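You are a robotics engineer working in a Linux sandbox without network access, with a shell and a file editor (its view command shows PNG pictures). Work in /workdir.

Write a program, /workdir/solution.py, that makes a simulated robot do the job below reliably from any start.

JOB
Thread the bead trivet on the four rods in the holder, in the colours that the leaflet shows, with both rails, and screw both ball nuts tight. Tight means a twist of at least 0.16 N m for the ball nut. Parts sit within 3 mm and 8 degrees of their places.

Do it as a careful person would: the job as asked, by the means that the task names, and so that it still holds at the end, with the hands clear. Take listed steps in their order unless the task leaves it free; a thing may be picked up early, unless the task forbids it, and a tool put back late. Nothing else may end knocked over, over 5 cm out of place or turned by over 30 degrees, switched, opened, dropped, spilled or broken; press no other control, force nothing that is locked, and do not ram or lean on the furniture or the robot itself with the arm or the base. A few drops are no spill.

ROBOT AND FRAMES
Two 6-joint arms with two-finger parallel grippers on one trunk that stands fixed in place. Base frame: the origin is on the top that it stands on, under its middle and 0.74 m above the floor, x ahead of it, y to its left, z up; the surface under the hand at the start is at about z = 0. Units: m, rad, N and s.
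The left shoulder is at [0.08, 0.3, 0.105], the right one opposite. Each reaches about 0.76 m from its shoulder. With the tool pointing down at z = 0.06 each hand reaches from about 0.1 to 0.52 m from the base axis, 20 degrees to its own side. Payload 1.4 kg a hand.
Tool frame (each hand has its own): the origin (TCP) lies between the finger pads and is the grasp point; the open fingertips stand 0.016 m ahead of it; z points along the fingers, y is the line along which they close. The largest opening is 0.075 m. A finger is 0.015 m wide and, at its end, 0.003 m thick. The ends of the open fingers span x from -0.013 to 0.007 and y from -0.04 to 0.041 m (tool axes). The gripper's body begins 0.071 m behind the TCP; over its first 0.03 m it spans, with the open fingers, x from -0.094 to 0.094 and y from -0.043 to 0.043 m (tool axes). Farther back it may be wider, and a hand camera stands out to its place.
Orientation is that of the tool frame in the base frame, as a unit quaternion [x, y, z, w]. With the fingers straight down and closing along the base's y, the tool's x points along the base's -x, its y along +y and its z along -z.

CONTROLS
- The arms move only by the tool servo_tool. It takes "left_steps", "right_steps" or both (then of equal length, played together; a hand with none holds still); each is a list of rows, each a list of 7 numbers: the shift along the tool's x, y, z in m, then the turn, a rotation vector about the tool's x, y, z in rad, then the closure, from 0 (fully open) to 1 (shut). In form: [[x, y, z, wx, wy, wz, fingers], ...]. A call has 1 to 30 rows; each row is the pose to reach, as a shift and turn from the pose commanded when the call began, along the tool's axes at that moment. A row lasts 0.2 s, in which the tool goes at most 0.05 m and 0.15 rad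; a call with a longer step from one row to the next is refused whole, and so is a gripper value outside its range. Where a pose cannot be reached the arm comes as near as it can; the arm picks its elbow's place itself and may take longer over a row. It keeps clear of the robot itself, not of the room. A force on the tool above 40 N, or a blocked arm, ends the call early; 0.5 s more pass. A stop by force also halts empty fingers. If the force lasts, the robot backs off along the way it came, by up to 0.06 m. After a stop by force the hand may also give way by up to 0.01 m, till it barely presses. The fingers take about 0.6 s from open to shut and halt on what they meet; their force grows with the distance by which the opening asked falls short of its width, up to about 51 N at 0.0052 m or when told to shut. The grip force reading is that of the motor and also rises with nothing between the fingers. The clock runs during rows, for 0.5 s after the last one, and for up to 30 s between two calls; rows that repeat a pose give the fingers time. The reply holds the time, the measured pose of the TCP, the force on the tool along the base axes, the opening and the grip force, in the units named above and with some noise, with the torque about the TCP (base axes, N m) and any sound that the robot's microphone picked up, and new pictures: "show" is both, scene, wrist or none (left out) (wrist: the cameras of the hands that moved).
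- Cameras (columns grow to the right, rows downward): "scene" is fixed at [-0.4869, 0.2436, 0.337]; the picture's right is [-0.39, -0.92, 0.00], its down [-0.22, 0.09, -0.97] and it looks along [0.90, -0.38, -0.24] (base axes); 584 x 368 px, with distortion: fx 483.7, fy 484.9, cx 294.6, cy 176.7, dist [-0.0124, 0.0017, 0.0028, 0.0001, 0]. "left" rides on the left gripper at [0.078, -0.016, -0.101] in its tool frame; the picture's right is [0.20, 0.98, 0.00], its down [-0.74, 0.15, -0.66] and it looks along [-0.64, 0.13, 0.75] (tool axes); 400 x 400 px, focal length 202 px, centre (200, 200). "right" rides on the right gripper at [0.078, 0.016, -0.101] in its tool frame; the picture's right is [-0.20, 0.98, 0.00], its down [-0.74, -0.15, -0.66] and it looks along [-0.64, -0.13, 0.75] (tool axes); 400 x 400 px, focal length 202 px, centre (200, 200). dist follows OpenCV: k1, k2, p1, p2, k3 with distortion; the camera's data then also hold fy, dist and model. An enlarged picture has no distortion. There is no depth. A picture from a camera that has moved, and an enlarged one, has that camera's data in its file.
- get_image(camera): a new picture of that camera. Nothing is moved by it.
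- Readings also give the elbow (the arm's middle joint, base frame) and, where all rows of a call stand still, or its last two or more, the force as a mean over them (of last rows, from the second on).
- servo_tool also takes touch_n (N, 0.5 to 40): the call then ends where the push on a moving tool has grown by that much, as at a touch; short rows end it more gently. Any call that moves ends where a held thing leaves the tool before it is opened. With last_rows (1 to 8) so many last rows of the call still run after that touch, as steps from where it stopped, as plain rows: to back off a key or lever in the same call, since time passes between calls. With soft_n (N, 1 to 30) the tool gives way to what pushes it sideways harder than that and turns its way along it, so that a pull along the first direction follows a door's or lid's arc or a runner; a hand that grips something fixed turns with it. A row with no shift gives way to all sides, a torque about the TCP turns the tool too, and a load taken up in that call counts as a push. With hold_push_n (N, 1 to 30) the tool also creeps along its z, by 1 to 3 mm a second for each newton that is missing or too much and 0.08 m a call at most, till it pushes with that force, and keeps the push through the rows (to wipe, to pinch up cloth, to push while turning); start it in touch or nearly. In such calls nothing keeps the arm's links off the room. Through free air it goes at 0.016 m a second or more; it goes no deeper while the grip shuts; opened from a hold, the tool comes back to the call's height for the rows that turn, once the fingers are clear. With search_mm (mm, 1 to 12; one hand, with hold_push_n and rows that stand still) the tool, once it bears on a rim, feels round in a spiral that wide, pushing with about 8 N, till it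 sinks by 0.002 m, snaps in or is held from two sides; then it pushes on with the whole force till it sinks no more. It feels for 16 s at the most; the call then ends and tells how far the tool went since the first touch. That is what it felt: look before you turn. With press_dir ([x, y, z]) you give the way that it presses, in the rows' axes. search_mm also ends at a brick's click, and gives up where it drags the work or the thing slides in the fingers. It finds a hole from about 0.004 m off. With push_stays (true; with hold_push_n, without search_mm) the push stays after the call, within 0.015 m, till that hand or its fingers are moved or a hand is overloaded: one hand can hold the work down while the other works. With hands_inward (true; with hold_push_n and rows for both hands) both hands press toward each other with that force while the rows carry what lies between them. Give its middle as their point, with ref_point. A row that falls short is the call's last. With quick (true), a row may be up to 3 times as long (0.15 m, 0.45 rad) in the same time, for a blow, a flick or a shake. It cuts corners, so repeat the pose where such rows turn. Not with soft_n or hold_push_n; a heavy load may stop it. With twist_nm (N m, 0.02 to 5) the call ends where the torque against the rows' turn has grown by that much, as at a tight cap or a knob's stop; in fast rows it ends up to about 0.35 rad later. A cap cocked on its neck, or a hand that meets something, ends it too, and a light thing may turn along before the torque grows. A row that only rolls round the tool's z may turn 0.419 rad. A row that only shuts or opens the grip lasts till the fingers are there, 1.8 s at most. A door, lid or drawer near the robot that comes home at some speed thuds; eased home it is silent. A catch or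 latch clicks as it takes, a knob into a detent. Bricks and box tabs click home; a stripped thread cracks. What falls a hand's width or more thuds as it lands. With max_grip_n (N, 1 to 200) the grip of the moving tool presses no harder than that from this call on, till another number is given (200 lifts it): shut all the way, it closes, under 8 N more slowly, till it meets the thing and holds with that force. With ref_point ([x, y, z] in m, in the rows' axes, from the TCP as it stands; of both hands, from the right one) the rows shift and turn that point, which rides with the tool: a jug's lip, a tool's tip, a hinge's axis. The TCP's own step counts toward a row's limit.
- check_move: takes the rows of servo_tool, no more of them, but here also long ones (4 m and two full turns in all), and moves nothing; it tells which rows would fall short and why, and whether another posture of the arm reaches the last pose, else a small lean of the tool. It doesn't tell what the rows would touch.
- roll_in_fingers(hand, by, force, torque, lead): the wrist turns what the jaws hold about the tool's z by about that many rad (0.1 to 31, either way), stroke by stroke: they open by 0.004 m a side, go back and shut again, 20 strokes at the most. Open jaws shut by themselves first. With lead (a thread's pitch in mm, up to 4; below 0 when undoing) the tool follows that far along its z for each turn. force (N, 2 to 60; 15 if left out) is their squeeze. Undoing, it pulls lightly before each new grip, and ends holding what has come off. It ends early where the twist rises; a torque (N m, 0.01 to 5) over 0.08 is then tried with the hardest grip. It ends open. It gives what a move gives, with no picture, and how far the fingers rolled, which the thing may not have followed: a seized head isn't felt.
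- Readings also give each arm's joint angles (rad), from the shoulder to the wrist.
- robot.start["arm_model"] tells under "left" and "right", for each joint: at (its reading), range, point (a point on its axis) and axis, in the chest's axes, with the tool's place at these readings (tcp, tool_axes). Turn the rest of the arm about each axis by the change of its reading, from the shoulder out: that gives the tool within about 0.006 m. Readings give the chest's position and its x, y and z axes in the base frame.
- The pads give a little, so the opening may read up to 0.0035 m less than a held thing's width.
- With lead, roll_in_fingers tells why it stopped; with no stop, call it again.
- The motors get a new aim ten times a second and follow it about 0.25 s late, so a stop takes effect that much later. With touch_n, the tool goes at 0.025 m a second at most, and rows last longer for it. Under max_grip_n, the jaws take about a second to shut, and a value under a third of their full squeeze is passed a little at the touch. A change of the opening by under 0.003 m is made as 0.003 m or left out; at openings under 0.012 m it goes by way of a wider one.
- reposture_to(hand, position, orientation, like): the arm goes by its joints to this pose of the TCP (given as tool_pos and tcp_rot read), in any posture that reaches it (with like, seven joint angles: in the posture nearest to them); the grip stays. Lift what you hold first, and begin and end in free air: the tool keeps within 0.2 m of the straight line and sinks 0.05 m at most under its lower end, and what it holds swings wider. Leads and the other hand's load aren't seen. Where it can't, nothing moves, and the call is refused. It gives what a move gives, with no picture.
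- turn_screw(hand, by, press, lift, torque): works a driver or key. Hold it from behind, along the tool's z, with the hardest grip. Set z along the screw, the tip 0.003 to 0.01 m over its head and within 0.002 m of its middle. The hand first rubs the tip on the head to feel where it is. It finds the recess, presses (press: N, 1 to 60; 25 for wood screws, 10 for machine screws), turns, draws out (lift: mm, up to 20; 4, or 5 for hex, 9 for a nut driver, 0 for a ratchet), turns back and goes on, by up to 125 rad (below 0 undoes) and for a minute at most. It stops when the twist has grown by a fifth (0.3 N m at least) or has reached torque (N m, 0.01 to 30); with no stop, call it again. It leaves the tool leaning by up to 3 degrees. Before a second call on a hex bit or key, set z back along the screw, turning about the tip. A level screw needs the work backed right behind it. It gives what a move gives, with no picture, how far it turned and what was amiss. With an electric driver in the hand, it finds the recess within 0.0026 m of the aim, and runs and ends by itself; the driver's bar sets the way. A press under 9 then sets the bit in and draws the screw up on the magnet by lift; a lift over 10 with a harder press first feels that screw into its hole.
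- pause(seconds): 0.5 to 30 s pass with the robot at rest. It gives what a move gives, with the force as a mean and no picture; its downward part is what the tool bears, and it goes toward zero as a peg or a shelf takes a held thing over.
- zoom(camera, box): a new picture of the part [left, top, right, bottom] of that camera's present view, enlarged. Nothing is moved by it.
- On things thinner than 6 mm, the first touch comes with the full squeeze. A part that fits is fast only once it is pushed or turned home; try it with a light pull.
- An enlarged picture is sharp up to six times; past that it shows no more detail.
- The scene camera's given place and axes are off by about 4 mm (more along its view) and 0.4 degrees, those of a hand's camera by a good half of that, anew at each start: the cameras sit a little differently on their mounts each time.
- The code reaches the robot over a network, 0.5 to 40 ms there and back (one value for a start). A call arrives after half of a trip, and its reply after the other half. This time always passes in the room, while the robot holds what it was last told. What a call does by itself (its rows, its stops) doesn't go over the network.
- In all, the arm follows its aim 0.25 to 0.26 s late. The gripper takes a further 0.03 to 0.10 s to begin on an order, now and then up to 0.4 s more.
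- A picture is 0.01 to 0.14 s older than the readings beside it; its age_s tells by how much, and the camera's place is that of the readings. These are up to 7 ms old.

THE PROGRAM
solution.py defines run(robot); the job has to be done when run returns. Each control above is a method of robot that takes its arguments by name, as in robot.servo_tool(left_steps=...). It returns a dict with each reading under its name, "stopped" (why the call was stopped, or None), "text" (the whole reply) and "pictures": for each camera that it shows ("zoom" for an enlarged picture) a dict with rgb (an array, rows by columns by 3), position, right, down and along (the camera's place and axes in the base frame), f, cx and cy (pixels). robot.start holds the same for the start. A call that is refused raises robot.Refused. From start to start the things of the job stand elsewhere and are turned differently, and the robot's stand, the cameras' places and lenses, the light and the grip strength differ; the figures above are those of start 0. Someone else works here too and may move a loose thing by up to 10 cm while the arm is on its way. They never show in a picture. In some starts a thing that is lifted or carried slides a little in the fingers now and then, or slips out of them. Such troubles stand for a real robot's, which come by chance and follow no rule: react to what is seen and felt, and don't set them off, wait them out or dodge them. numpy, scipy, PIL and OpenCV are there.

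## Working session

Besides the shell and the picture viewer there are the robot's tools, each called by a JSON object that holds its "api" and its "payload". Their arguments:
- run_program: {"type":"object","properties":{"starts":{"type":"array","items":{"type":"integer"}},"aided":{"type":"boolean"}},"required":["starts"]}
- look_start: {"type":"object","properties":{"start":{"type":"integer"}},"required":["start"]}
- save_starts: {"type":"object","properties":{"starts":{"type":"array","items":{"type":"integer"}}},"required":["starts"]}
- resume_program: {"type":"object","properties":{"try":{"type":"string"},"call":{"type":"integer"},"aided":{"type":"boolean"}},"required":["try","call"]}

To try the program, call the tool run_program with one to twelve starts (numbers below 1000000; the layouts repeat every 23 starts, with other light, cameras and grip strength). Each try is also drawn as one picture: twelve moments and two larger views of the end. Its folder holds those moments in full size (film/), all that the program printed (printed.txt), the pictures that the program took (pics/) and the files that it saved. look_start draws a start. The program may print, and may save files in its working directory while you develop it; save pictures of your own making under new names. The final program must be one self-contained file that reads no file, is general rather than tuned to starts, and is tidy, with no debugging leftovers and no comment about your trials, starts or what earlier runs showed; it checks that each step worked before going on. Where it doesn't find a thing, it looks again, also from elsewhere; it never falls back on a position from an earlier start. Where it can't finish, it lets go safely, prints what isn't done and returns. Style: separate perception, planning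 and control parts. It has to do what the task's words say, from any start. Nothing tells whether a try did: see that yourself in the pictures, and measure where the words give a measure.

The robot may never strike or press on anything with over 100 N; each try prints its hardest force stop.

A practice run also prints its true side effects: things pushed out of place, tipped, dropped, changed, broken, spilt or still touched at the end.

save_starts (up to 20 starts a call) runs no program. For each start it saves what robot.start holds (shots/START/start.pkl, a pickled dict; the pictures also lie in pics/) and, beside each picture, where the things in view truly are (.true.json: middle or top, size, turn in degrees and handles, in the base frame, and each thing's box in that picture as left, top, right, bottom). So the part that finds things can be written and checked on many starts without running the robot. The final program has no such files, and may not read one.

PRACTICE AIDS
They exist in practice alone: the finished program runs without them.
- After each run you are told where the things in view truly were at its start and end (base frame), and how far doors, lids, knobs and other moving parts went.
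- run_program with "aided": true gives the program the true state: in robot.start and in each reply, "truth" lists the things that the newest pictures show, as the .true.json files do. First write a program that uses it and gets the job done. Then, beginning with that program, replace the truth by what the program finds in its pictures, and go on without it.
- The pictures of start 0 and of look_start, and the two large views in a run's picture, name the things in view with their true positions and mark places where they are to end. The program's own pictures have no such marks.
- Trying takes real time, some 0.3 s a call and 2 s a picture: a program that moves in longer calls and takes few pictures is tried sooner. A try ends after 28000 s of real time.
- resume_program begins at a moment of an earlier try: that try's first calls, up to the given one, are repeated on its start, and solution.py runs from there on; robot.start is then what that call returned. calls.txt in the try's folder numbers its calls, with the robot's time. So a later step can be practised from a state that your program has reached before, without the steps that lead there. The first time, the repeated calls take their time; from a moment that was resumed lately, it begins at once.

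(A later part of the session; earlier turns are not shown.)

```bash
cd /workdir; cat src/40_space.py src/42_grasps.py src/44_plans.py
```

```text
# ======================================================================================
# Planning
# ======================================================================================

def beaded(start, end, radius, spacing):
    """A capsule as a row of spheres (x, y, z, radius)."""
    count = int(np.linalg.norm(np.subtract(end, start)) / spacing) + 2
    return np.c_[np.linspace(start, end, count), np.full(count, radius)]


def moved(pose, spheres):
    return np.c_[carry(pose, spheres[:, :3]), spheres[:, 3]]


def part_spheres(kind):
    if kind == "rail":
        return np.vstack([beaded([-0.052, y, 0.007], [0.052, y, 0.007], 0.0075, 0.007) for y in (-0.002, 0.002)])
    return np.array([[*middle_of(kind), width_of(kind) / 2]])


def holder_spheres():
    rods = [beaded(tip * [1, 1, 0], tip - [0, 0, 0.002], ROD_RADIUS, 0.003) for tip in ROD_TIPS]
    plate = [beaded([-0.091, y, 0.005], [0.091, y, 0.005], 0.006, 0.007) for y in (-0.029, 0.029)]
    ends = [beaded([x, -0.029, 0.005], [x, 0.029, 0.005], 0.006, 0.007) for x in (-0.091, 0.091)]
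    socket = [beaded([-0.064, y, 0.016], [0.064, y, 0.016], 0.009, 0.008) for y in (-0.011, 0.011)]
    return np.vstack(rods + plate + ends + socket)


def link_spheres(calibration, q):
    """Spheres round an arm's elbow, forearm and wrist motors, for an array of postures."""
    points = calibration.chain.skeleton(q + calibration.values[:6])[0] + calibration.values[12:]
    shoulder, elbow, forearm, wrist = np.moveaxis(points, -2, 0)
    outward = unit(np.cross(np.cross(forearm - wrist, forearm - elbow), forearm - wrist))
    links = [shoulder + t * (elbow - shoulder) for t in (0.5, 0.75, 1.0)]
    links += [elbow + t * (forearm - elbow) for t in (0.25, 0.5, 0.75, 1.0)]
    return np.stack(links + [forearm + 0.04 * outward, wrist + 0.045 * outward], -2), 0.042


@lru_cache
def hand_hulls(opening):
    """Corner points and face planes of the gripper's convex pieces, the camera included."""
    motor = corners([-0.075, -0.031, -0.2], [-0.013, 0.031, -0.095])
    camera = np.vstack([corners([0.07, -0.032, -0.125], [0.102, 0.032, -0.095]),
                        corners([-0.015, -0.025, -0.135], [-0.01, 0.025, -0.1])])
    return [(piece, np.unique(ConvexHull(piece).equations.round(6), axis=0))
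            for piece in gripper_pieces(opening) + [motor, camera]]


MAST = np.vstack([[0, 0, 0.025, 0.058], beaded([0, 0, 0.07], [-0.17, 0, 0.47], 0.036, 0.03)])


class Space:
    """What one arm has to keep clear of."""

    def __init__(self, scene, calibration, other, other_joints, without=()):
        self.calibration = calibration
        leaflet = carry(scene.leaflet, leaflet_corners())
        rims = [beaded(leaflet[a], leaflet[b], 0.004, 0.012)
                for a, b in ((0, 1), (0, 2), (1, 3), (2, 3), (2, 4), (3, 5))]
        parts = [moved(p.pose, part_spheres(p.kind)) for p in scene.loose if p not in without]
        parts += [moved(scene.holder @ p.pose, part_spheres(p.kind)) for p in scene.stack()]
        feet = [beaded(c.chain.foot, c.chain.foot + [0, 0, 0.11], 0.055, 0.03) for c in (calibration, other)]
        links, radius = link_spheres(other, other_joints)
        hand = carry(other.tool(other_joints), np.vstack([piece for piece, _ in hand_hulls(FULL_OPENING)]))
        self.spheres = np.vstack([moved(scene.holder, holder_spheres()), MAST, *rims, *parts, *feet,
                                  np.c_[links, np.full(len(links), radius)], np.c_[hand, np.full(len(hand), 0.035)]])
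        self.easel = ConvexHull(leaflet).equations
        self.back = scene.holder[:3, 1] * np.sign(scene.holder[:3, 1] @ scene.leaflet[:3, 1])
        self.wall = max([(leaflet @ self.back).max()] + [p.place @ self.back + 0.09 for p in scene.loose])

    def clearance(self, q, opening, load=None, floor=0.0, fingertips=0.0):
        """Least distance to anything, per posture; load holds the spheres of a carried part."""
        q = np.reshape(q, (-1, 6))
        return np.concatenate([self.measure(q[k:k + 200], round(opening, 3), load, floor, fingertips)
                               for k in range(0, len(q), 200)] or [np.zeros(0)])

    def measure(self, q, opening, load, floor, fingertips):
        tool, hulls = self.calibration.tool(q), hand_hulls(opening)
        middles, radius = link_spheres(self.calibration, q)
        radii = np.full(middles.shape[1], radius)
        if load is not None:
            middles, radii = np.hstack([middles, carry(tool, load[:, :3])]), np.r_[radii, load[:, 3]]
        gaps = cdist(middles.reshape(-1, 3), self.spheres[:, :3]) - self.spheres[:, 3]
        least = (gaps.min(1).reshape(len(q), -1) - radii).min(1)

        vertices = np.vstack([piece for piece, _ in hulls])
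        points, radii = np.hstack([middles, carry(tool, vertices)]), np.r_[radii, np.zeros(len(vertices))]
        above = points[..., 2] - floor + np.r_[np.zeros(middles.shape[1]), fingertips * (vertices[:, 2] > -0.02)]
        off_easel = (points @ self.easel[:, :3].T + self.easel[:, 3]).max(-1)
        least = np.minimum(least, (np.minimum.reduce([above, off_easel, self.wall - points @ self.back]) - radii).min(1))

        local = carry(inverse(tool), self.spheres[:, :3])
        for piece, planes in hulls:
            reach = np.linalg.norm(piece - piece.mean(0), axis=1).max() + self.spheres[:, 3] + 0.04
            posture, sphere = np.nonzero(((local - piece.mean(0)) ** 2).sum(-1) < reach ** 2)
            gaps = (local[posture, sphere] @ planes[:, :3].T + planes[:, 3]).max(1) - self.spheres[sphere, 3]
            np.minimum.at(least, posture, gaps)
        return np.minimum(least, 0.04)


JOINT_WEIGHTS = np.array([1.0, 1.0, 0.8, 0.5, 0.5, 0.3])
TUCKED = np.array([0.0, -0.35, 1.75, 1.15, np.pi / 2, 0.0])


def between(start, goal, step):
    count = int(np.ceil(np.abs((goal - start) * JOINT_WEIGHTS).max() / step)) + 1
    return np.linspace(start, goal, max(count, 2))


def find_route(space, start, goal, opening, load=None):
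    """Postures through which the arm gets from start to goal with room to spare, or None."""
    def room(q):
        return space.clearance(q, opening, load, floor=0.02)

    ends = np.array([start, goal])
    end_room, end_places = room(ends), space.calibration.tool(ends)[:, :3, 3]

    def free(q):
        away = cdist(space.calibration.tool(q)[:, :3, 3], end_places)
        return room(q) >= np.minimum((end_room - 0.002 + 0.15 * away).min(1), 0.024)

    if free(between(start, goal, 0.02)).all():
        return [goal]
    random, chain = np.random.default_rng(0), space.calibration.chain
    for count in (120, 400):
        nodes = start + np.clip(random.uniform(-0.4, 1.4, (count, 1)), 0, 1) * (goal - start)
        pull = random.uniform(0, 1, (count, 1)) ** 1.5 * random.uniform(0.3, 1.3, (count, 6)) * [0, 1, 1, 1, 1, 0.5]
        nodes += pull * (TUCKED - nodes) + random.normal(0, 0.2, (count, 6)) * random.uniform(0, 1, (count, 1))
        nodes = nodes[chain.slack(nodes) > 0.04]
        nodes = np.vstack([ends, nodes[free(nodes)]])
        lengths = cdist(nodes * JOINT_WEIGHTS, nodes * JOINT_WEIGHTS) + 0.08
        lengths[0, 1] = lengths[1, 0] = 0.0
        passed = set()
        for _ in range(4 * count):
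            before = dijkstra(lengths, indices=0, return_predecessors=True)[1]
            if before[1] < 0:
                break
            path = [1]
            while path[0]:
                path.insert(0, before[path[0]])
            for a, b in zip(path, path[1:]):
                if (a, b) not in passed and not free(between(nodes[a], nodes[b], 0.02)).all():
                    lengths[a, b] = lengths[b, a] = 0.0
                    break
                passed.add((a, b))
            else:
                return list(nodes[path[1:]])
    return None


# ---------------------------------------------------------------- grips, and where they work

STANDOFF, HOVER = 0.045, 0.016
YAWS = np.radians(np.arange(0, 360, 10))


@dataclass(eq=False)
class Grip:
    """A way of holding a part: its pose in the tool's frame before and after the fingers shut."""
    approach: np.ndarray
    hold: np.ndarray
    cost: float
    central: bool


def make_grip(kind, tilt, lean=0, skew=0, offset=0.0):
    def seen_from_tool(axes):
        pinch = [-0.002, 0, 0.014 if kind == "rail" else 0.010]
        return inverse(frame(axes, middle_of(kind) + [offset, 0, 0.001 * (kind not in COLOURS)] - axes @ pinch))

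    cost = (abs(tilt - 20) / 20) ** 2 + abs(lean) / 6 + abs(skew) / 12 + abs(offset) / 0.03
    return Grip(seen_from_tool(hand_axes(*np.radians([skew, tilt, lean]))),
                seen_from_tool(hand_axes(0.0, np.radians(tilt))), cost, not (lean or skew or offset))


@lru_cache
def grips(kind):
    found = [make_grip(kind, tilt) for tilt in (-30, -15, 0, 10, 15, 20, 25, 30, 35, 40)]
    if kind == "rail":
        found += [make_grip(kind, tilt, lean, skew, offset) for tilt in (0, 20, 35) for lean in (-14, 0, 14)
                  for skew in (-22, 0, 22) for offset in (-0.04, 0.0, 0.04) if lean or skew or offset]
    return found


def approach_opening(kind):
    return width_of(kind) + 0.022


def release_opening(kind):
    return width_of(kind) + 0.007


def sinking(kind):
    """How far below the highest tip of its rods a part's underside is taken before it is let go."""
    return {"rail": 0.018, "nut": 0.008}.get(kind, 0.015)


def turned(kind, poses):
    """The poses in which a part is as good as in the given ones."""
    turns = frame(about(2, np.array([0, np.pi]) if kind == "rail" else YAWS))
    return (np.reshape(poses, (-1, 1, 4, 4)) @ turns).reshape(-1, 4, 4)


def withdrawn(tool, distance):
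    return tool @ frame(None, np.multiply.outer(distance, -UP))


def mouth_of(rods):
    """Where, in the holder's frame, a part's underside first meets its rods."""
    return ROD_TIPS[rods].mean(0) * [1, 1, 0] + ROD_TIPS[rods].max(0) * UP


@dataclass(eq=False)
class Option:
    """A grip on a part in some pose, the pose of the tool for it, and how much it is disliked."""
    grip: Grip
    part: np.ndarray
    tool: np.ndarray
    cost: float


def rate(space, poses, choices, holds, path, room, least, enough):
    """Options for every grip at every pose whose path is in reach and clear."""
    if not len(poses) or not choices:
        return []
    tools = (poses[None] @ inverse(np.array(holds))[:, None]).reshape(-1, 4, 4)
    q = space.calibration.joints(path(tools[:, None]))
    slack = space.calibration.chain.slack(q).min(1)
    usable = np.nonzero(slack > 0.05)[0]
    if not len(usable):
        return []
    gaps = room(q[usable]).reshape(len(usable), -1).min(1)
    strain = 0.6 * (q[usable, 0, 4] - np.pi / 2) ** 2 + 0.3 * q[usable, 0, 5] ** 2 + 0.05 / slack[usable]
    costs = strain + 4 * np.clip((enough - gaps) / (enough - least), 0, 1) ** 2
    return [Option(choices[k // len(poses)], poses[k % len(poses)], tools[k], cost + choices[k // len(poses)].cost)
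            for k, cost, gap in zip(usable, costs, gaps) if gap > least]


def table_options(space, kind, poses, choices, held=False):
    """Ways to take a part from the table in these poses, or to set a held one down there."""
    return rate(space, turned(kind, poses), choices, [grip.hold if held else grip.approach for grip in choices],
                lambda tools: withdrawn(tools, np.array([0, 0.5, 1]) * STANDOFF),
                lambda q: space.clearance(q, approach_opening(kind), fingertips=0.02), 0.005, 0.016)


def rod_options(space, holder, kind, rods, choices):
    """Ways to bring a part over its rods and down onto them; a view along the row is disliked."""
    def path(tools):
        down = shifted(tools, np.multiply.outer([0, HOVER + 0.008, -sinking(kind)], UP))
        return np.hstack([down, withdrawn(down[:, 2:], np.array([0.015, 0.03]))])

    options = rate(space, turned(kind, holder @ frame(None, mouth_of(rods))), choices, [g.hold for g in choices],
                   path, lambda q: space.clearance(q, release_opening(kind)), 0.002, 0.007)
    for option in options:
        option.cost += 0.8 * (option.tool[:3, 1] @ holder[:3, 1]) ** 4
    return options


def cheapest_by(key, options):
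    return {key(option): option for option in sorted(options, key=lambda option: -option.cost)}


# ---------------------------------------------------------------- which arm takes which part where

@dataclass
class Move:
    """One carry of a part: onto its rods or, if rods is None, to a better place on the table."""
    arm: object
    part: Part
    take: Option
    put: Option
    rods: list
    cost: float


def ways_onto(spaces, scene, kind, rods):
    """For each arm and grip, the best way of bringing such a part onto the rods."""
    central = [grip for grip in grips(kind) if grip.central]
    return {arm: cheapest_by(lambda o: o.grip, rod_options(space([]), scene.holder, kind, rods, central))
            for arm, space in spaces.items()}


def direct_moves(spaces, parts, rods, onto):
    return [Move(arm, part, take, onto[arm][take.grip], rods, take.cost + onto[arm][take.grip].cost)
            for arm, space in spaces.items() for part in parts
            for take in table_options(space([part]), part.kind, part.pose, list(onto[arm]))]


def free_spots(scene, kind, without):
    """Poses on the bare table in which such a part would lie well clear of everything else."""
    cells = scene.bare[(np.round(scene.bare / CELL) % 3 == 0).all(1)]
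    yaws = np.radians(np.arange(0, 180, 20)) if kind == "rail" else np.zeros(1)
    poses = level_frame(cells[:, :1], cells[:, 1:], yaws).reshape(-1, 4, 4)
    half = np.array([RAIL[0] / 2 if kind == "rail" else 0.0, 0, 0])
    spine = carry(poses, np.linspace(-half, half, 7))[..., :2]
    others = [moved(p.pose, part_spheres(p.kind))[:, :2] for p in scene.loose if p is not without]
    on_bare = cKDTree(scene.bare).query(spine)[0].max(1) < CELL
    return poses[on_bare & (cKDTree(np.vstack(others + [[[9.0, 9.0]]])).query(spine)[0].min(1) > 0.055)]


def relay_moves(spaces, scene, parts, onto):
    """Moves to places on the table from which a part can then be brought onto its rods."""
    def key(option):
        return tuple(np.round(np.r_[option.part[:2, 3], np.abs(option.part[:2, 0]), np.prod(option.part[:2, 0])], 3))

    moves = []
    for part in parts:
        spots, onward = free_spots(scene, part.kind, part), []
        for arm, space in spaces.items():
            for option in table_options(space([part]), part.kind, spots, list(onto[arm])):
                option.cost += onto[arm][option.grip].cost
                onward.append(option)
        onward = cheapest_by(key, onward)
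        onward = dict(sorted(onward.items(), key=lambda item: item[1].cost)[:150])
        for arm, space in spaces.items():
            takes = cheapest_by(lambda o: o.grip, table_options(space([part]), part.kind, part.pose, grips(part.kind)))
            choices = sorted(takes, key=lambda grip: takes[grip].cost)[:8]
            poses = np.array([option.part for option in onward.values()]).reshape(-1, 4, 4)
            for put in table_options(space([part]), part.kind, poses, choices, held=True):
                cost = takes[put.grip].cost + put.cost - put.grip.cost + onward[key(put)].cost
                moves.append(Move(arm, part, takes[put.grip], put, None, cost))
    return moves
```

```bash
cd /workdir; ls runs/013_start0 | head -40; cut -c1-170 runs/013_start0/log.txt | head -150
```

```text
calls.txt
ck_137.pkl
ck_173.pkl
ck_205.pkl
ck_238.pkl
ck_265.pkl
ck_293.pkl
ck_42.pkl
ck_463.pkl
ck_504.pkl
ck_528.pkl
ck_67.pkl
ck_94.pkl
film
film.png
log.txt
pics
printed.txt
rec.pkl
solution.py
42 misfit 0.001415287608468134
42 checkpoint
42 == pink [0] right [150. -19.   4.] [0] 0.6
45   part sup 0.99 n 72 moved [-1.  -7.2  5.9  0.   0.   0. ]
47   part sup 1.00 n 72 moved [ 0.5 -0.6  0.   0.   0.   0. ]
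49   at [-1.  -0.2  0.2 -3.   1.5 -1.7]
49   down [-1.  -0.2  0.2 -3.   1.5 -1.7] [-0.2  0.1 -0.8]
52   part sup 1.00 n 37 moved [1.1 0.4 0.1 0.  0.  0. ]
52   held [ 0.4  0.1 -0.6  0.4  4.   3.1] 0.0238
55   part sup 0.84 n 38 moved [-0.7  0.1 -0.2  0.   0.   0. ]
56   holder sup 0.89 n 277 doubt 0.10 moved [-2.   0.7  1.5 10.1  4.9 23.3]
59   aimed [-0.1 -0.  -0.  -5.1  0.2 -2.7]
60   part sup 0.76 n 37 moved [-0.  -0.2 -0.3  0.   0.   0. ]
61   holder sup 0.90 n 283 doubt 0.08 moved [-0.2  0.4  0.2 -0.   2.7  4.6]
61   miss [-0.4  0.7 -0.  -6.3  2.9  3.6]
63   part sup 0.95 n 37 moved [-0.2  0.1 -0.   0.   0.   0. ]
64   holder sup 0.89 n 288 doubt 0.09 moved [ 1.3  0.6 -0.1 -6.9  7.   3.8]
64   sunk [ -0.7   0.3 -15.9] [-1.4 -0.4 -0.6]
67   holder sup 0.86 n 295 doubt 0.14 moved [-1.6 -0.4  1.   7.5 -9.8 -0.9]
67 checkpoint
67 == purple [1] right [193.  17.   4.] [1] 1.0
70   part sup 0.68 n 72 moved [-3.7 -4.5  5.5  0.   0.   0. ]
72   part sup 0.78 n 72 moved [ 1.2 -1.2  0.1  0.   0.   0. ]
73   at [-0.2 -0.3 -3.2 -8.2  0.5  4.9]
74   down [ 0.1  0.4 -0.1  0.  -2.5  5.4] [-0.3  0.1  0.5]
77   part sup 0.92 n 38 moved [ 0.3  0.5 -0.1  0.   0.   0. ]
77   held [-1.   0.1 -0.   0.9 -2.4 -3.1] 0.0234
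80   part sup 0.89 n 38 moved [-0.9 -0.1 -0.1  0.   0.   0. ]
81   holder sup 0.93 n 300 doubt 0.19 moved [-0.2  0.2 -0.4 -0.6 -4.2  3.7]
86   aimed [ 0.5  0.2 -0.   2.8  2.  -1.1]
87   part sup 0.95 n 38 moved [-0.9 -0.  -0.1  0.   0.   0. ]
88   holder sup 0.91 n 299 doubt 0.18 moved [ 0.   0.4 -0.1  0.9  0.7  0.2]
88   miss [ 0.4  0.7 -0.   3.5  3.4 -0.8]
90   part sup 0.89 n 38 moved [-0.8 -0.1 -0.3  0.   0.   0. ]
91   holder sup 0.90 n 272 doubt 0.25 moved [-0.  -0.6 -1.  -1.5  0.4 -1.6]
91   sunk [  0.1  -0.1 -16.1] [-1.  -0.6 -0.6]
92 heard : thud
94   holder sup 0.92 n 287 doubt 0.22 moved [ 0.   0.4  0.6 -0.2 -1.5  1. ]
94 checkpoint
94 == purple [2] right [155.  63.   4.] [2] 1.3
97   part sup 0.78 n 72 moved [-2.  -5.9  6.1  0.   0.   0. ]
99   part sup 0.86 n 72 moved [ 0.4 -0.7  0.4  0.   0.   0. ]
100   at [ 0.3 -1.6 -2.9 -7.5  2.4  0.6]
101   down [ 0.6 -0.6  1.   2.5 -1.5 -0.3] [-0.2 -1.4  1. ]
104   part sup 0.97 n 37 moved [-0.3  0.6  0.1  0.   0.   0. ]
104   held [ 0.4  0.1 -0.9  1.3 -1.4  0.8] 0.0238
107   part sup 0.97 n 37 moved [0.5 0.6 0.1 0.  0.  0. ]
108   holder sup 0.89 n 333 doubt 0.12 moved [ 1.4 -1.5  0.3 -9.9 22.2 -1.3]
112   aimed [ 0.1 -0.  -0.  -1.5 -3.1 -4. ]
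113   part sup 1.00 n 37 moved [ 0.6  0.5 -0.1  0.   0.   0. ]
114   holder sup 0.88 n 336 doubt 0.12 moved [ 0.9 -1.  -0.1 -1.   0.3 -2.8]
114   miss [ 0.9 -1.  -0.  -0.7 -2.6 -6.3]
119   aimed [-0.2  1.2 -0.   1.5  1.  -5.8]
120   part sup 0.92 n 37 moved [0.3 0.6 0.  0.  0.  0. ]
121   holder sup 0.88 n 342 doubt 0.12 moved [-0.6  0.4  0.1 -0.  -0.2  0.5]
121   miss [-0.8  1.7 -0.   2.4  1.6 -4.1]
126   aimed [ 0.1 -1.6 -0.  -0.8  0.9 -2.5]
127   part sup 0.95 n 37 moved [0.5 0.7 0.1 0.  0.  0. ]
128   holder sup 0.87 n 332 doubt 0.12 moved [ 0.3  0.1 -0.  -0.  -0.1  0. ]
128   miss [ 0.4 -1.5 -0.   0.   0.7 -1.6]
129   aimed [-0.3  0.1 -0.  -4.7  4.2  1.5]
130   part sup 0.97 n 37 moved [0.3 0.6 0.4 0.  0.  0. ]
131   holder sup 0.89 n 342 doubt 0.12 moved [-0.3  0.1  0.2  0.3  0.3  1.6]
131   miss [-0.5  0.2 -0.  -4.1  4.7  5.2]
133   part sup 0.97 n 37 moved [0.4 0.6 0.2 0.  0.  0. ]
134   holder sup 0.89 n 323 doubt 0.12 moved [  1.5   1.5  -0.5 -10.3  10.4   1. ]
134   sunk [ -0.4   0.8 -15.5] [ 0.6  0.2 -0.2]
137   holder sup 0.88 n 321 doubt 0.15 moved [-1.  -2.6 -0.7  9.5 -8.  -1.9]
137 checkpoint
137 == pink [3] right [ 409. -284.    4.] [3] 0.8
140   part sup 0.97 n 72 moved [-2.3  1.8  2.1  0.   0.   0. ]
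142   part sup 0.97 n 72 moved [-0.7  0.8 -1.3  0.   0.   0. ]
145   at [-0.3  0.  -2.7  0.2  3.7 -1.6]
146   down [  1.3   0.8   2.8   0.  -12.1   1.6] [-0.5  0.3  0.4]
149   part sup 0.92 n 38 moved [-0.4 -1.3  0.2  0.   0.   0. ]
149   held [ -2.4   0.1  -1.8  -4.7 -11.5   1.7] 0.0241
152   part sup 0.97 n 38 moved [-0.4  0.   0.   0.   0.   0. ]
153   holder sup 0.89 n 376 doubt 0.15 moved [ -2.1   2.3   1.1  14.6 -20.9  -0. ]
158   aimed [ 1.   0.6 -0.   0.9  2.7  0.4]
159   part sup 0.89 n 38 moved [-1.  -0.   0.1  0.   0.   0. ]
160   holder sup 0.87 n 360 doubt 0.19 moved [ 0.6 -0.7 -0.6 -0.5  0.5 -2.3]
160   miss [ 1.9 -0.2 -0.   1.8  1.8 -2.1]
165   aimed [ 0.5 -0.8 -0.  -0.2  1.9 -0.9]
166   part sup 0.97 n 38 moved [-0.5 -0.2 -0.3  0.   0.   0. ]
167   holder sup 0.90 n 356 doubt 0.18 moved [-0.1  0.4 -0.2  0.1  0.7  1. ]
167   miss [ 0.4 -0.5 -0.   0.5  3.   1.5]
169   part sup 0.89 n 38 moved [-0.7 -0.1  0.   0.   0.   0. ]
170   holder sup 0.87 n 292 doubt 0.25 moved [-0.2  0.7  0.4 -5.7  5.   0.5]
170   sunk [ -0.3  -0.9 -16.5] [-0.9 -0.8  0.2]
173   holder sup 0.86 n 302 doubt 0.23 moved [-0.3 -0.7  0.5  6.7 -7.7  0.5]
173 checkpoint
173 == cream [0] right [117. 107.   4.] [0] 0.5
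176   part sup 1.00 n 72 moved [-1.  -7.9  7.5  0.   0.   0. ]
178   part sup 0.99 n 72 moved [ 1.3 -0.4 -0.3  0.   0.   0. ]
180   at [ 0.9 -1.  -2.9 -5.3  3.6 -2.5]
181   down [ 1.8 -0.9 -2.3 -4.   2.5 -2.7] [ 0.5 -1.6  0.3]
184   part sup 1.00 n 38 moved [-1.5 -0.1  0.8  0.   0.   0. ]
184   held [ 2.   0.2  1.4 -0.2  5.7  5.5] 0.0238
187   part sup 0.82 n 39 moved [-0.6 -0.   0.   0.   0.   0. ]
188   holder sup 0.91 n 294 doubt 0.09 moved [ 0.1  0.6 -0.1 -2.2  4.6  2. ]
190   aimed [ 0.1 -0.3 -0.   0.8  1.5 -0. ]
191   part sup 0.77 n 39 moved [-0.4 -0.1  0.1  0.   0.   0. ]
192   holder sup 0.87 n 297 doubt 0.14 moved [ 1.3 -1.2 -0.  -0.3  0.3 -2. ]
192   miss [ 1.4 -1.5 -0.   0.7  1.5 -1.6]
197   aimed [ 0.7 -0.6 -0.   2.  -1.3  1.8]
198   part sup 0.90 n 39 moved [-0.3 -0.2 -0.   0.   0.   0. ]
199   holder sup 0.90 n 301 doubt 0.10 moved [-0.3  0.2 -0.3  0.1  0.1 -0.3]
199   miss [ 0.3 -0.4 -0.   2.5 -1.4  3. ]
201   part sup 0.90 n 39 moved [-0.4 -0.1 -0.3  0.   0.   0. ]
202   holder sup 0.87 n 308 doubt 0.09 moved [-0.1  0.9 -0.3 -4.7  3.6  0.5]
202   sunk [ -0.6  -0.6 -16. ] [-1.  -0.8 -0.4]
205   holder sup 0.84 n 310 doubt 0.14 moved [-0.5 -0.1  1.4  4.6 -6.3  0.2]
205 checkpoint
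205 == pink [1] left [ 33. 108.   4.] [1] 1.8
209 new nut [ 83. 134.  10.]
210   part sup 0.75 n 72 moved [3.4 6.2 4.  0.  0.  0. ]
212   part sup 0.67 n 72 moved [0.6 0.  0.1 0.  0.  0. ]
213   at [-0.4  0.4 -1.   6.8  2.6  0.6]
214   down [-0.1 -0.4  0.6 -2.4 -0.2  2.2] [0.7 1.1 5.1]
217   part sup 0.76 n 38 moved [-0.4 -0.3  1.2  0.   0.   0. ]
217   held [-1.6 -0.  -1.  -1.2  1.1  0.9] 0.0238
220   part sup 1.00 n 38 moved [-0.3  0.4 -0.1  0.   0.   0. ]
221   holder sup 0.87 n 238 doubt 0.24 moved [ -5.2   4.5   5.1 -29.7   1.6 -11.7]
226   aimed [-1.2 -2.8 -0.  -2.2 -1.2 -1.9]
227   part sup 0.97 n 38 moved [-0.4  0.3 -0.2  0.   0.   0. ]
228   holder sup 0.87 n 239 doubt 0.26 moved [ 0.5  0.6  0.2 -2.2  1.   0.9]
228   miss [-0.6 -2.3 -0.  -3.7 -0.1 -1. ]
230   aimed [ 0.4  0.1 -0.  -3.7 -3.4  2.6]
231   part sup 0.95 n 38 moved [-0.1  0.4 -0.2  0.   0.   0. ]
232   holder sup 0.86 n 241 doubt 0.29 moved [ 0.3  0.1 -0.2  1.4 -0.5 -0.6]
232   miss [ 0.7  0.1 -0.  -2.6 -5.4  2.9]
234   part sup 0.74 n 38 moved [-0.3  0.4 -0.1  0.   0.   0. ]
235   holder sup 0.83 n 251 doubt 0.18 moved [ 0.1 -0.3 -0.8  4.1 -2.6  2.6]
235   sunk [  0.1  -0.  -14.4] [-1.5  1.7 -1.6]
238   holder sup 0.86 n 255 doubt 0.29 moved [ 1.3  1.7  1.4 -4.9  0.9  1.7]
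238 checkpoint
238 == pink [2] right [ 453. -381.    4.] [2] 2.1
242   part sup 0.75 n 72 moved [ 0.2  0.6 -0.6  0.   0.   0. ]
244   part sup 0.88 n 72 moved [-0.  2. -0.  0.  0.  0.]
245   at [-0.5 -0.9 -1.3  2.3 -1.2  0.8]
246   down [-0.6 -1.3 -0.   1.7 -3.  -0.8] [-1.3  0.6 -0.2]
249   part sup 1.00 n 38 moved [0.1 1.2 0.1 0.  0.  0. ]
249   held [ 0.4  0.1 -0.1  1.5 -2.6  2.2] 0.0238
252   part sup 0.97 n 38 moved [0.5 0.9 0.4 0.  0.  0. ]
253   holder sup 0.89 n 314 doubt 0.11 moved [ 4.1 -8.  -6.9 19.9 17.6  8. ]
257   aimed [-0.2 -0.2 -0.  -3.5  1.6  3.9]
258   part sup 0.95 n 38 moved [0.3 0.8 0.3 0.  0.  0. ]
259   holder sup 0.88 n 331 doubt 0.13 moved [ 0.3 -0.   0.1 -0.9  1.1 -0.5]
259   miss [ 0.1 -0.2 -0.  -3.7  3.3  4.9]
261   part sup 0.97 n 38 moved [0.7 0.5 0.2 0.  0.  0. ]
```

View /workdir/runs/013_start0/film.png

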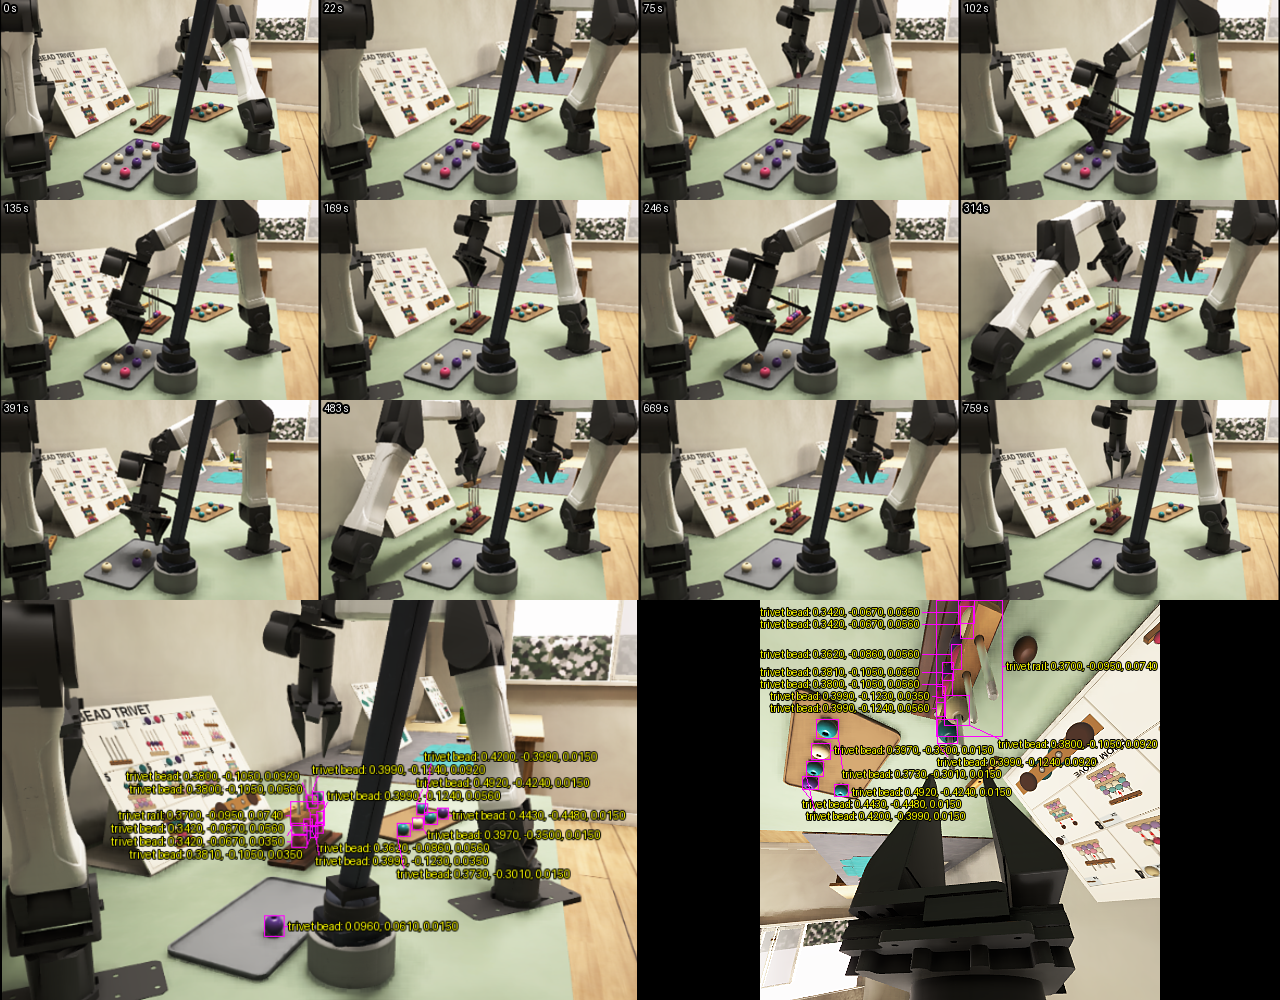

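```bash
cd /workdir; cut -c1-150 runs/013_start0/log.txt | sed -n '150,330p' | grep -v "part sup"
```

```text
262   holder sup 0.87 n 321 doubt 0.12 moved [ 1.4  0.9 -0.7 -8.7  6.4 -1.2]
262   sunk [  0.    0.6 -12.8] [-1.6  0.3 -0.4]
265   holder sup 0.88 n 309 doubt 0.16 moved [-1.2 -1.5 -0.2  8.4 -6.1 -0.9]
265 checkpoint
265 == cream [3] right [ 384. -354.    4.] [3] 0.6
267 !! the cream part is not where it was
267 == cream [3] right [111.  20.   4.] [3] 0.7
273   at [ 0.2 -0.3 -1.9 -8.   1.7  6.3]
274   down [ 0.9  0.5  0.4  0.1 -0.4  6.1] [-1.2 -1.   0.2]
277   held [ 0.5  0.1 -0.8 -2.   2.1 -5.4] 0.0234
281   holder sup 0.90 n 401 doubt 0.14 moved [ -1.9   2.    1.1  14.1 -21.6   0.3]
285   aimed [-0.2  0.4 -0.   0.6 -1.8  1.7]
287   holder sup 0.90 n 360 doubt 0.17 moved [-0.   0.1 -0.   1.7  0.4 -1. ]
287   miss [-0.2  0.5 -0.   2.3 -0.8  1.9]
290   holder sup 0.84 n 301 doubt 0.23 moved [ 0.2  0.9 -0.6 -7.9  5.3  0.5]
290   sunk [ -0.7   0.  -13.5] [0.  0.1 1.3]
293   holder sup 0.86 n 300 doubt 0.24 moved [-0.8 -0.6  1.   7.4 -7.4  1.3]
293 checkpoint
293 == rail [0, 1, 2, 3] left [303. 267.   0.] None 1.7
296 rail fits [(np.float64(0.81), 135), (np.float64(0.83), 135), (np.float64(0.07), 130)]
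300   at [-1.3 -0.4 -2.4 -0.2  9.5  0.9]
301   down [-0.5 -0.8  0.2 -1.3 -0.4 -0.7] [-0.7 -0.2  0.2]
304   held [-0.6 -0.  -0.2 10.3 -3.3 -0.5] 0.0175
310 == rail [0, 1, 2, 3] left [390.  60.   0.] [0, 1, 2, 3] 1.6
312 rail fits [(np.float64(0.84), 135), (np.float64(0.83), 135), (np.float64(0.28), 135)]
316   at [ 0.2  0.2 -2.3  4.5  3.5  4. ]
317   down [ 1.2 -0.1  0.7  0.9 -3.1  4.2] [ 0.6  0.3 -0.2]
320   held [-1.8  0.1 -0.  -2.4 -2.5  0.5] 0.0175
324   holder sup 0.88 n 219 doubt 0.34 moved [ -4.4   4.    5.1 -37.7   1.8 -11.5]
329   aimed [-0.2  1.9 -0.   6.4  2.3  0.4]
331   holder sup 0.93 n 159 doubt 0.36 moved [ 1.8  1.3 -0.7  0.4 -0.7  2.8]
331   miss [ 1.5  3.3 -0.   6.6  1.1  2.5]
336   aimed [ 0.4 -0.7 -0.  -4.1 -5.8  1.5]
338   holder sup 0.96 n 177 doubt 0.29 moved [ 0.  -0.3  0.3  0.3  0.2  1. ]
338   miss [  0.7  -1.1  -0.   -7.3 -16.8   3.7]
343   aimed [ 0.   0.7 -0.   5.   1.5 -5.4]
345   holder sup 0.96 n 168 doubt 0.33 moved [ 0.   0.  -0.3  0.6  1.9 -0.9]
345   miss [ 0.   0.7 -0.   5.4  3.2 -7.1]
347   aimed [-0.   0.1 -0.  -0.8  0.7  0.2]
349   holder sup 0.95 n 164 doubt 0.30 moved [ 0.4  0.2  0.5 -1.7 -0.7  0.5]
349   miss [ 0.4  0.3 -0.  -1.  -0.2  1.3]
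352   holder sup 0.96 n 156 doubt 0.30 moved [-0.4 -0.2 -1.1  0.6 -1.2 -0.3]
352   sunk [ -0.    0.3 -10.4] [-1.1  0.5  0.4]
352 !! the rail part has not gone onto its rod
357   holder sup 0.62 n 222 doubt 0.40 moved [-1.9  0.   1.  -0.8  0.2 -2.2]
362   aimed [-0.2 -0.7 -0.  -4.5 -4.9  1.4]
364   holder sup 0.97 n 174 doubt 0.32 moved [ 1.  -0.  -0.1 -0.8 -2.2 -0.4]
364   miss [ 0.7 -0.7 -0.  -5.6 -7.5  0.9]
369   aimed [ 0.5  1.3 -0.   1.9  3.7 -1.9]
371   holder sup 0.94 n 163 doubt 0.35 moved [ 0.   0.5 -0.1 -0.9  0.1  1.5]
371   miss [ 0.5  1.8 -0.   4.6  3.5 -1.1]
372   aimed [ 0.3  0.  -0.  -0.5  0.3  1.8]
374   holder sup 0.93 n 183 doubt 0.35 moved [-1.2 -1.1 -0.4  0.5 -0.3 -2.6]
374   miss [-0.9 -1.1 -0.  -0.8 -0.9 -0.5]
379   aimed [ 0.1 -0.3 -0.   0.5  2.1 -1.3]
381   holder sup 0.96 n 164 doubt 0.31 moved [ 1.5  1.6  0.5 -0.8 -1.2  3.2]
381   miss [ 1.7  1.2 -0.   0.2  2.1  2.5]
384   holder sup 0.95 n 166 doubt 0.31 moved [-0.3 -0.4 -1.8  2.1  1.4 -0.5]
384   sunk [-0.3  2.   0.2] [-2.9  2.5  3.7]
384 !! the rail part has not gone onto its rod
389   holder sup 0.87 n 210 doubt 0.37 moved [-1.4 -1.1  1.8 -0.5  2.7 -2.4]
391   aimed [ 0.   0.4 -0.   0.9 -1.   2.4]
393   holder sup 0.96 n 163 doubt 0.33 moved [ 1.1  0.4 -0.2  0.3 -2.9  0.8]
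393   miss [ 1.1  0.8 -0.   1.1 -4.9  2.7]
398   aimed [-0.1  1.5 -0.   1.2 -0.8 -7.1]
400   holder sup 0.94 n 162 doubt 0.35 moved [ 0.6  0.6 -0.1 -0.5  0.2  1.5]
400   miss [ 0.5  2.2 -0.   0.4 -0.4 -5.9]
404   aimed [ 0.4  0.2 -0.  -0.8 -0.9 -2. ]
406   holder sup 0.95 n 167 doubt 0.33 moved [ 0.1 -0.1  0.1 -0.5 -0.5 -0.2]
406   miss [ 0.5  0.1 -0.  -0.6 -2.4 -2.2]
409   holder sup 0.96 n 155 doubt 0.31 moved [-0.3 -0.  -0.7  1.8 -0.6 -0.7]
409   sunk [-0.6  0.6 -8.5] [0.  0.7 0.3]
409 !! the rail part has not gone onto its rod
414   holder sup 0.88 n 219 doubt 0.39 moved [-0.5 -0.3  1.1 -2.5  3.9  0. ]
419   aimed [-0.1  1.5 -0.   3.2 -1.1 -0.4]
421   holder sup 0.97 n 165 doubt 0.34 moved [-0.1 -0.1 -0.7  1.5 -3.  -0.6]
421   miss [-0.2  1.4 -0.   5.1 -3.6 -2.1]
426   aimed [ 1.7 -1.3 -0.  -0.2 -2.5  0.4]
428   holder sup 0.95 n 171 doubt 0.31 moved [ 0.  -0.2  0.5 -1.5 -1.6 -0.6]
428   miss [ 1.8 -1.5 -0.   0.3 -4.1  0.5]
433   aimed [ 1.1 -3.1 -0.   2.8 -1.6 -1.6]
435   holder sup 0.94 n 185 doubt 0.31 moved [-0.4 -0.  -0.3  1.   0.8 -0.6]
435   miss [ 0.7 -3.2 -0.   3.6 -1.7 -2.6]
440   aimed [ 2.4 -1.6 -0.  -3.9 -1.7 -3.1]
442   holder sup 0.94 n 171 doubt 0.30 moved [ 0.6  0.8 -0.1 -1.4 -0.7  2.4]
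442   miss [ 3.  -0.8 -0.  -8.1 -4.4 -0.1]
445   holder sup 0.97 n 161 doubt 0.30 moved [-0.3 -0.6 -1.3  2.7  0.2 -0.4]
445   sunk [ 1.3  1.7 -0.1] [-1.8  3.   4.4]
445 !! the rail part has not gone onto its rod
450   holder sup 0.85 n 230 doubt 0.38 moved [-0.  -0.4  2.  -0.1  3.8 -1.7]
455   aimed [ 0.6  0.8 -0.   5.5 -0.4 -1.2]
457   holder sup 0.94 n 167 doubt 0.33 moved [-0.6 -0.4 -0.6  0.1 -1.3 -0.2]
457   miss [-0.1  0.5 -0.   6.9 -1.5 -2.1]
460   holder sup 0.94 n 153 doubt 0.32 moved [ 0.   0.2  0.1  1.5 -2.1  0.8]
460   sunk [ -1.7   0.7 -17.3] [-1.2  2.4 -2.4]
463   holder sup 0.91 n 234 doubt 0.35 moved [ 0.1 -0.4  1.1 -0.2  2.2  0.6]
463 checkpoint
463 == teal [0] right [ 432. -331.    4.] [0] 0.5
472   at [ 1.6 -0.8 -0.  -1.6  1.9  0.3]
472   down [ 1.6 -0.8 -0.  -1.6  1.9  0.3] [-1.6 -0.3 -1.4]
475   held [-1.   0.1 -0.8  1.4  2.   1.1] 0.0238
479   holder sup 0.86 n 269 doubt 0.12 moved [ 5.3 -5.1 -5.9 33.9  1.   5.1]
484   aimed [ 0.3  0.9 -0.   0.7 -2.9  6.4]
486   holder sup 0.88 n 272 doubt 0.14 moved [ 0.   0.3 -0.2 -0.   2.1  2.2]
486   miss [ 0.2  1.3 -0.  -0.4 -0.5  9.2]
491   aimed [ 1.7  1.5 -0.  -3.3  3.   3.6]
493   holder sup 0.87 n 279 doubt 0.14 moved [-0.2 -0.1 -0.2 -0.2  0.1 -0. ]
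493   miss [ 1.4  1.4 -0.  -2.9  2.1  4.5]
496   aimed [ 0.2  0.2 -0.   2.8  1.7 -2. ]
498   holder sup 0.87 n 282 doubt 0.09 moved [-0.1  0.6  0.   1.   0.6  1.4]
498   miss [ 0.1  0.9 -0.   4.1  2.2  0.7]
501   holder sup 0.86 n 281 doubt 0.09 moved [-0.1  0.3 -0.1 -2.8  2.7  1.7]
501   sunk [ -0.7  -0.  -15.8] [-1.8 -0.5 -0.8]
504   holder sup 0.83 n 285 doubt 0.16 moved [-0.4 -0.1  1.3  1.8 -6.8 -2.6]
504 checkpoint
504 == cream [1] right [ 77. 149.   4.] [1] 2.4
511   at [-0.3 -0.6 -2.9 -5.8  0.4 -1.7]
512   down [-0.4 -0.4  0.4  0.5 -2.  -1.1] [-1.  -0.3  1.4]
515   held [0.7 0.2 0.  1.5 1.3 1.8] 0.0234
519   holder sup 0.86 n 275 doubt 0.20 moved [ 0.2  0.2 -0.9 -1.7 -4.   2.5]
520   aimed [-0.4  0.3 -0.  -2.4  2.1 -1.2]
522   holder sup 0.85 n 262 doubt 0.20 moved [-0.  -0.3  0.1  2.  -0.4 -3.2]
522   miss [-0.4  0.  -0.  -1.   2.  -2.3]
525   holder sup 0.83 n 236 doubt 0.34 moved [ 0.4  0.4 -0.6 -4.7  4.6  0.2]
525   sunk [ -0.5  -0.6 -13.8] [-0.1 -0.9  0.5]
528   holder sup 0.86 n 270 doubt 0.25 moved [-0.9  0.3  0.2  2.4 -4.6  2.2]
528 checkpoint
```

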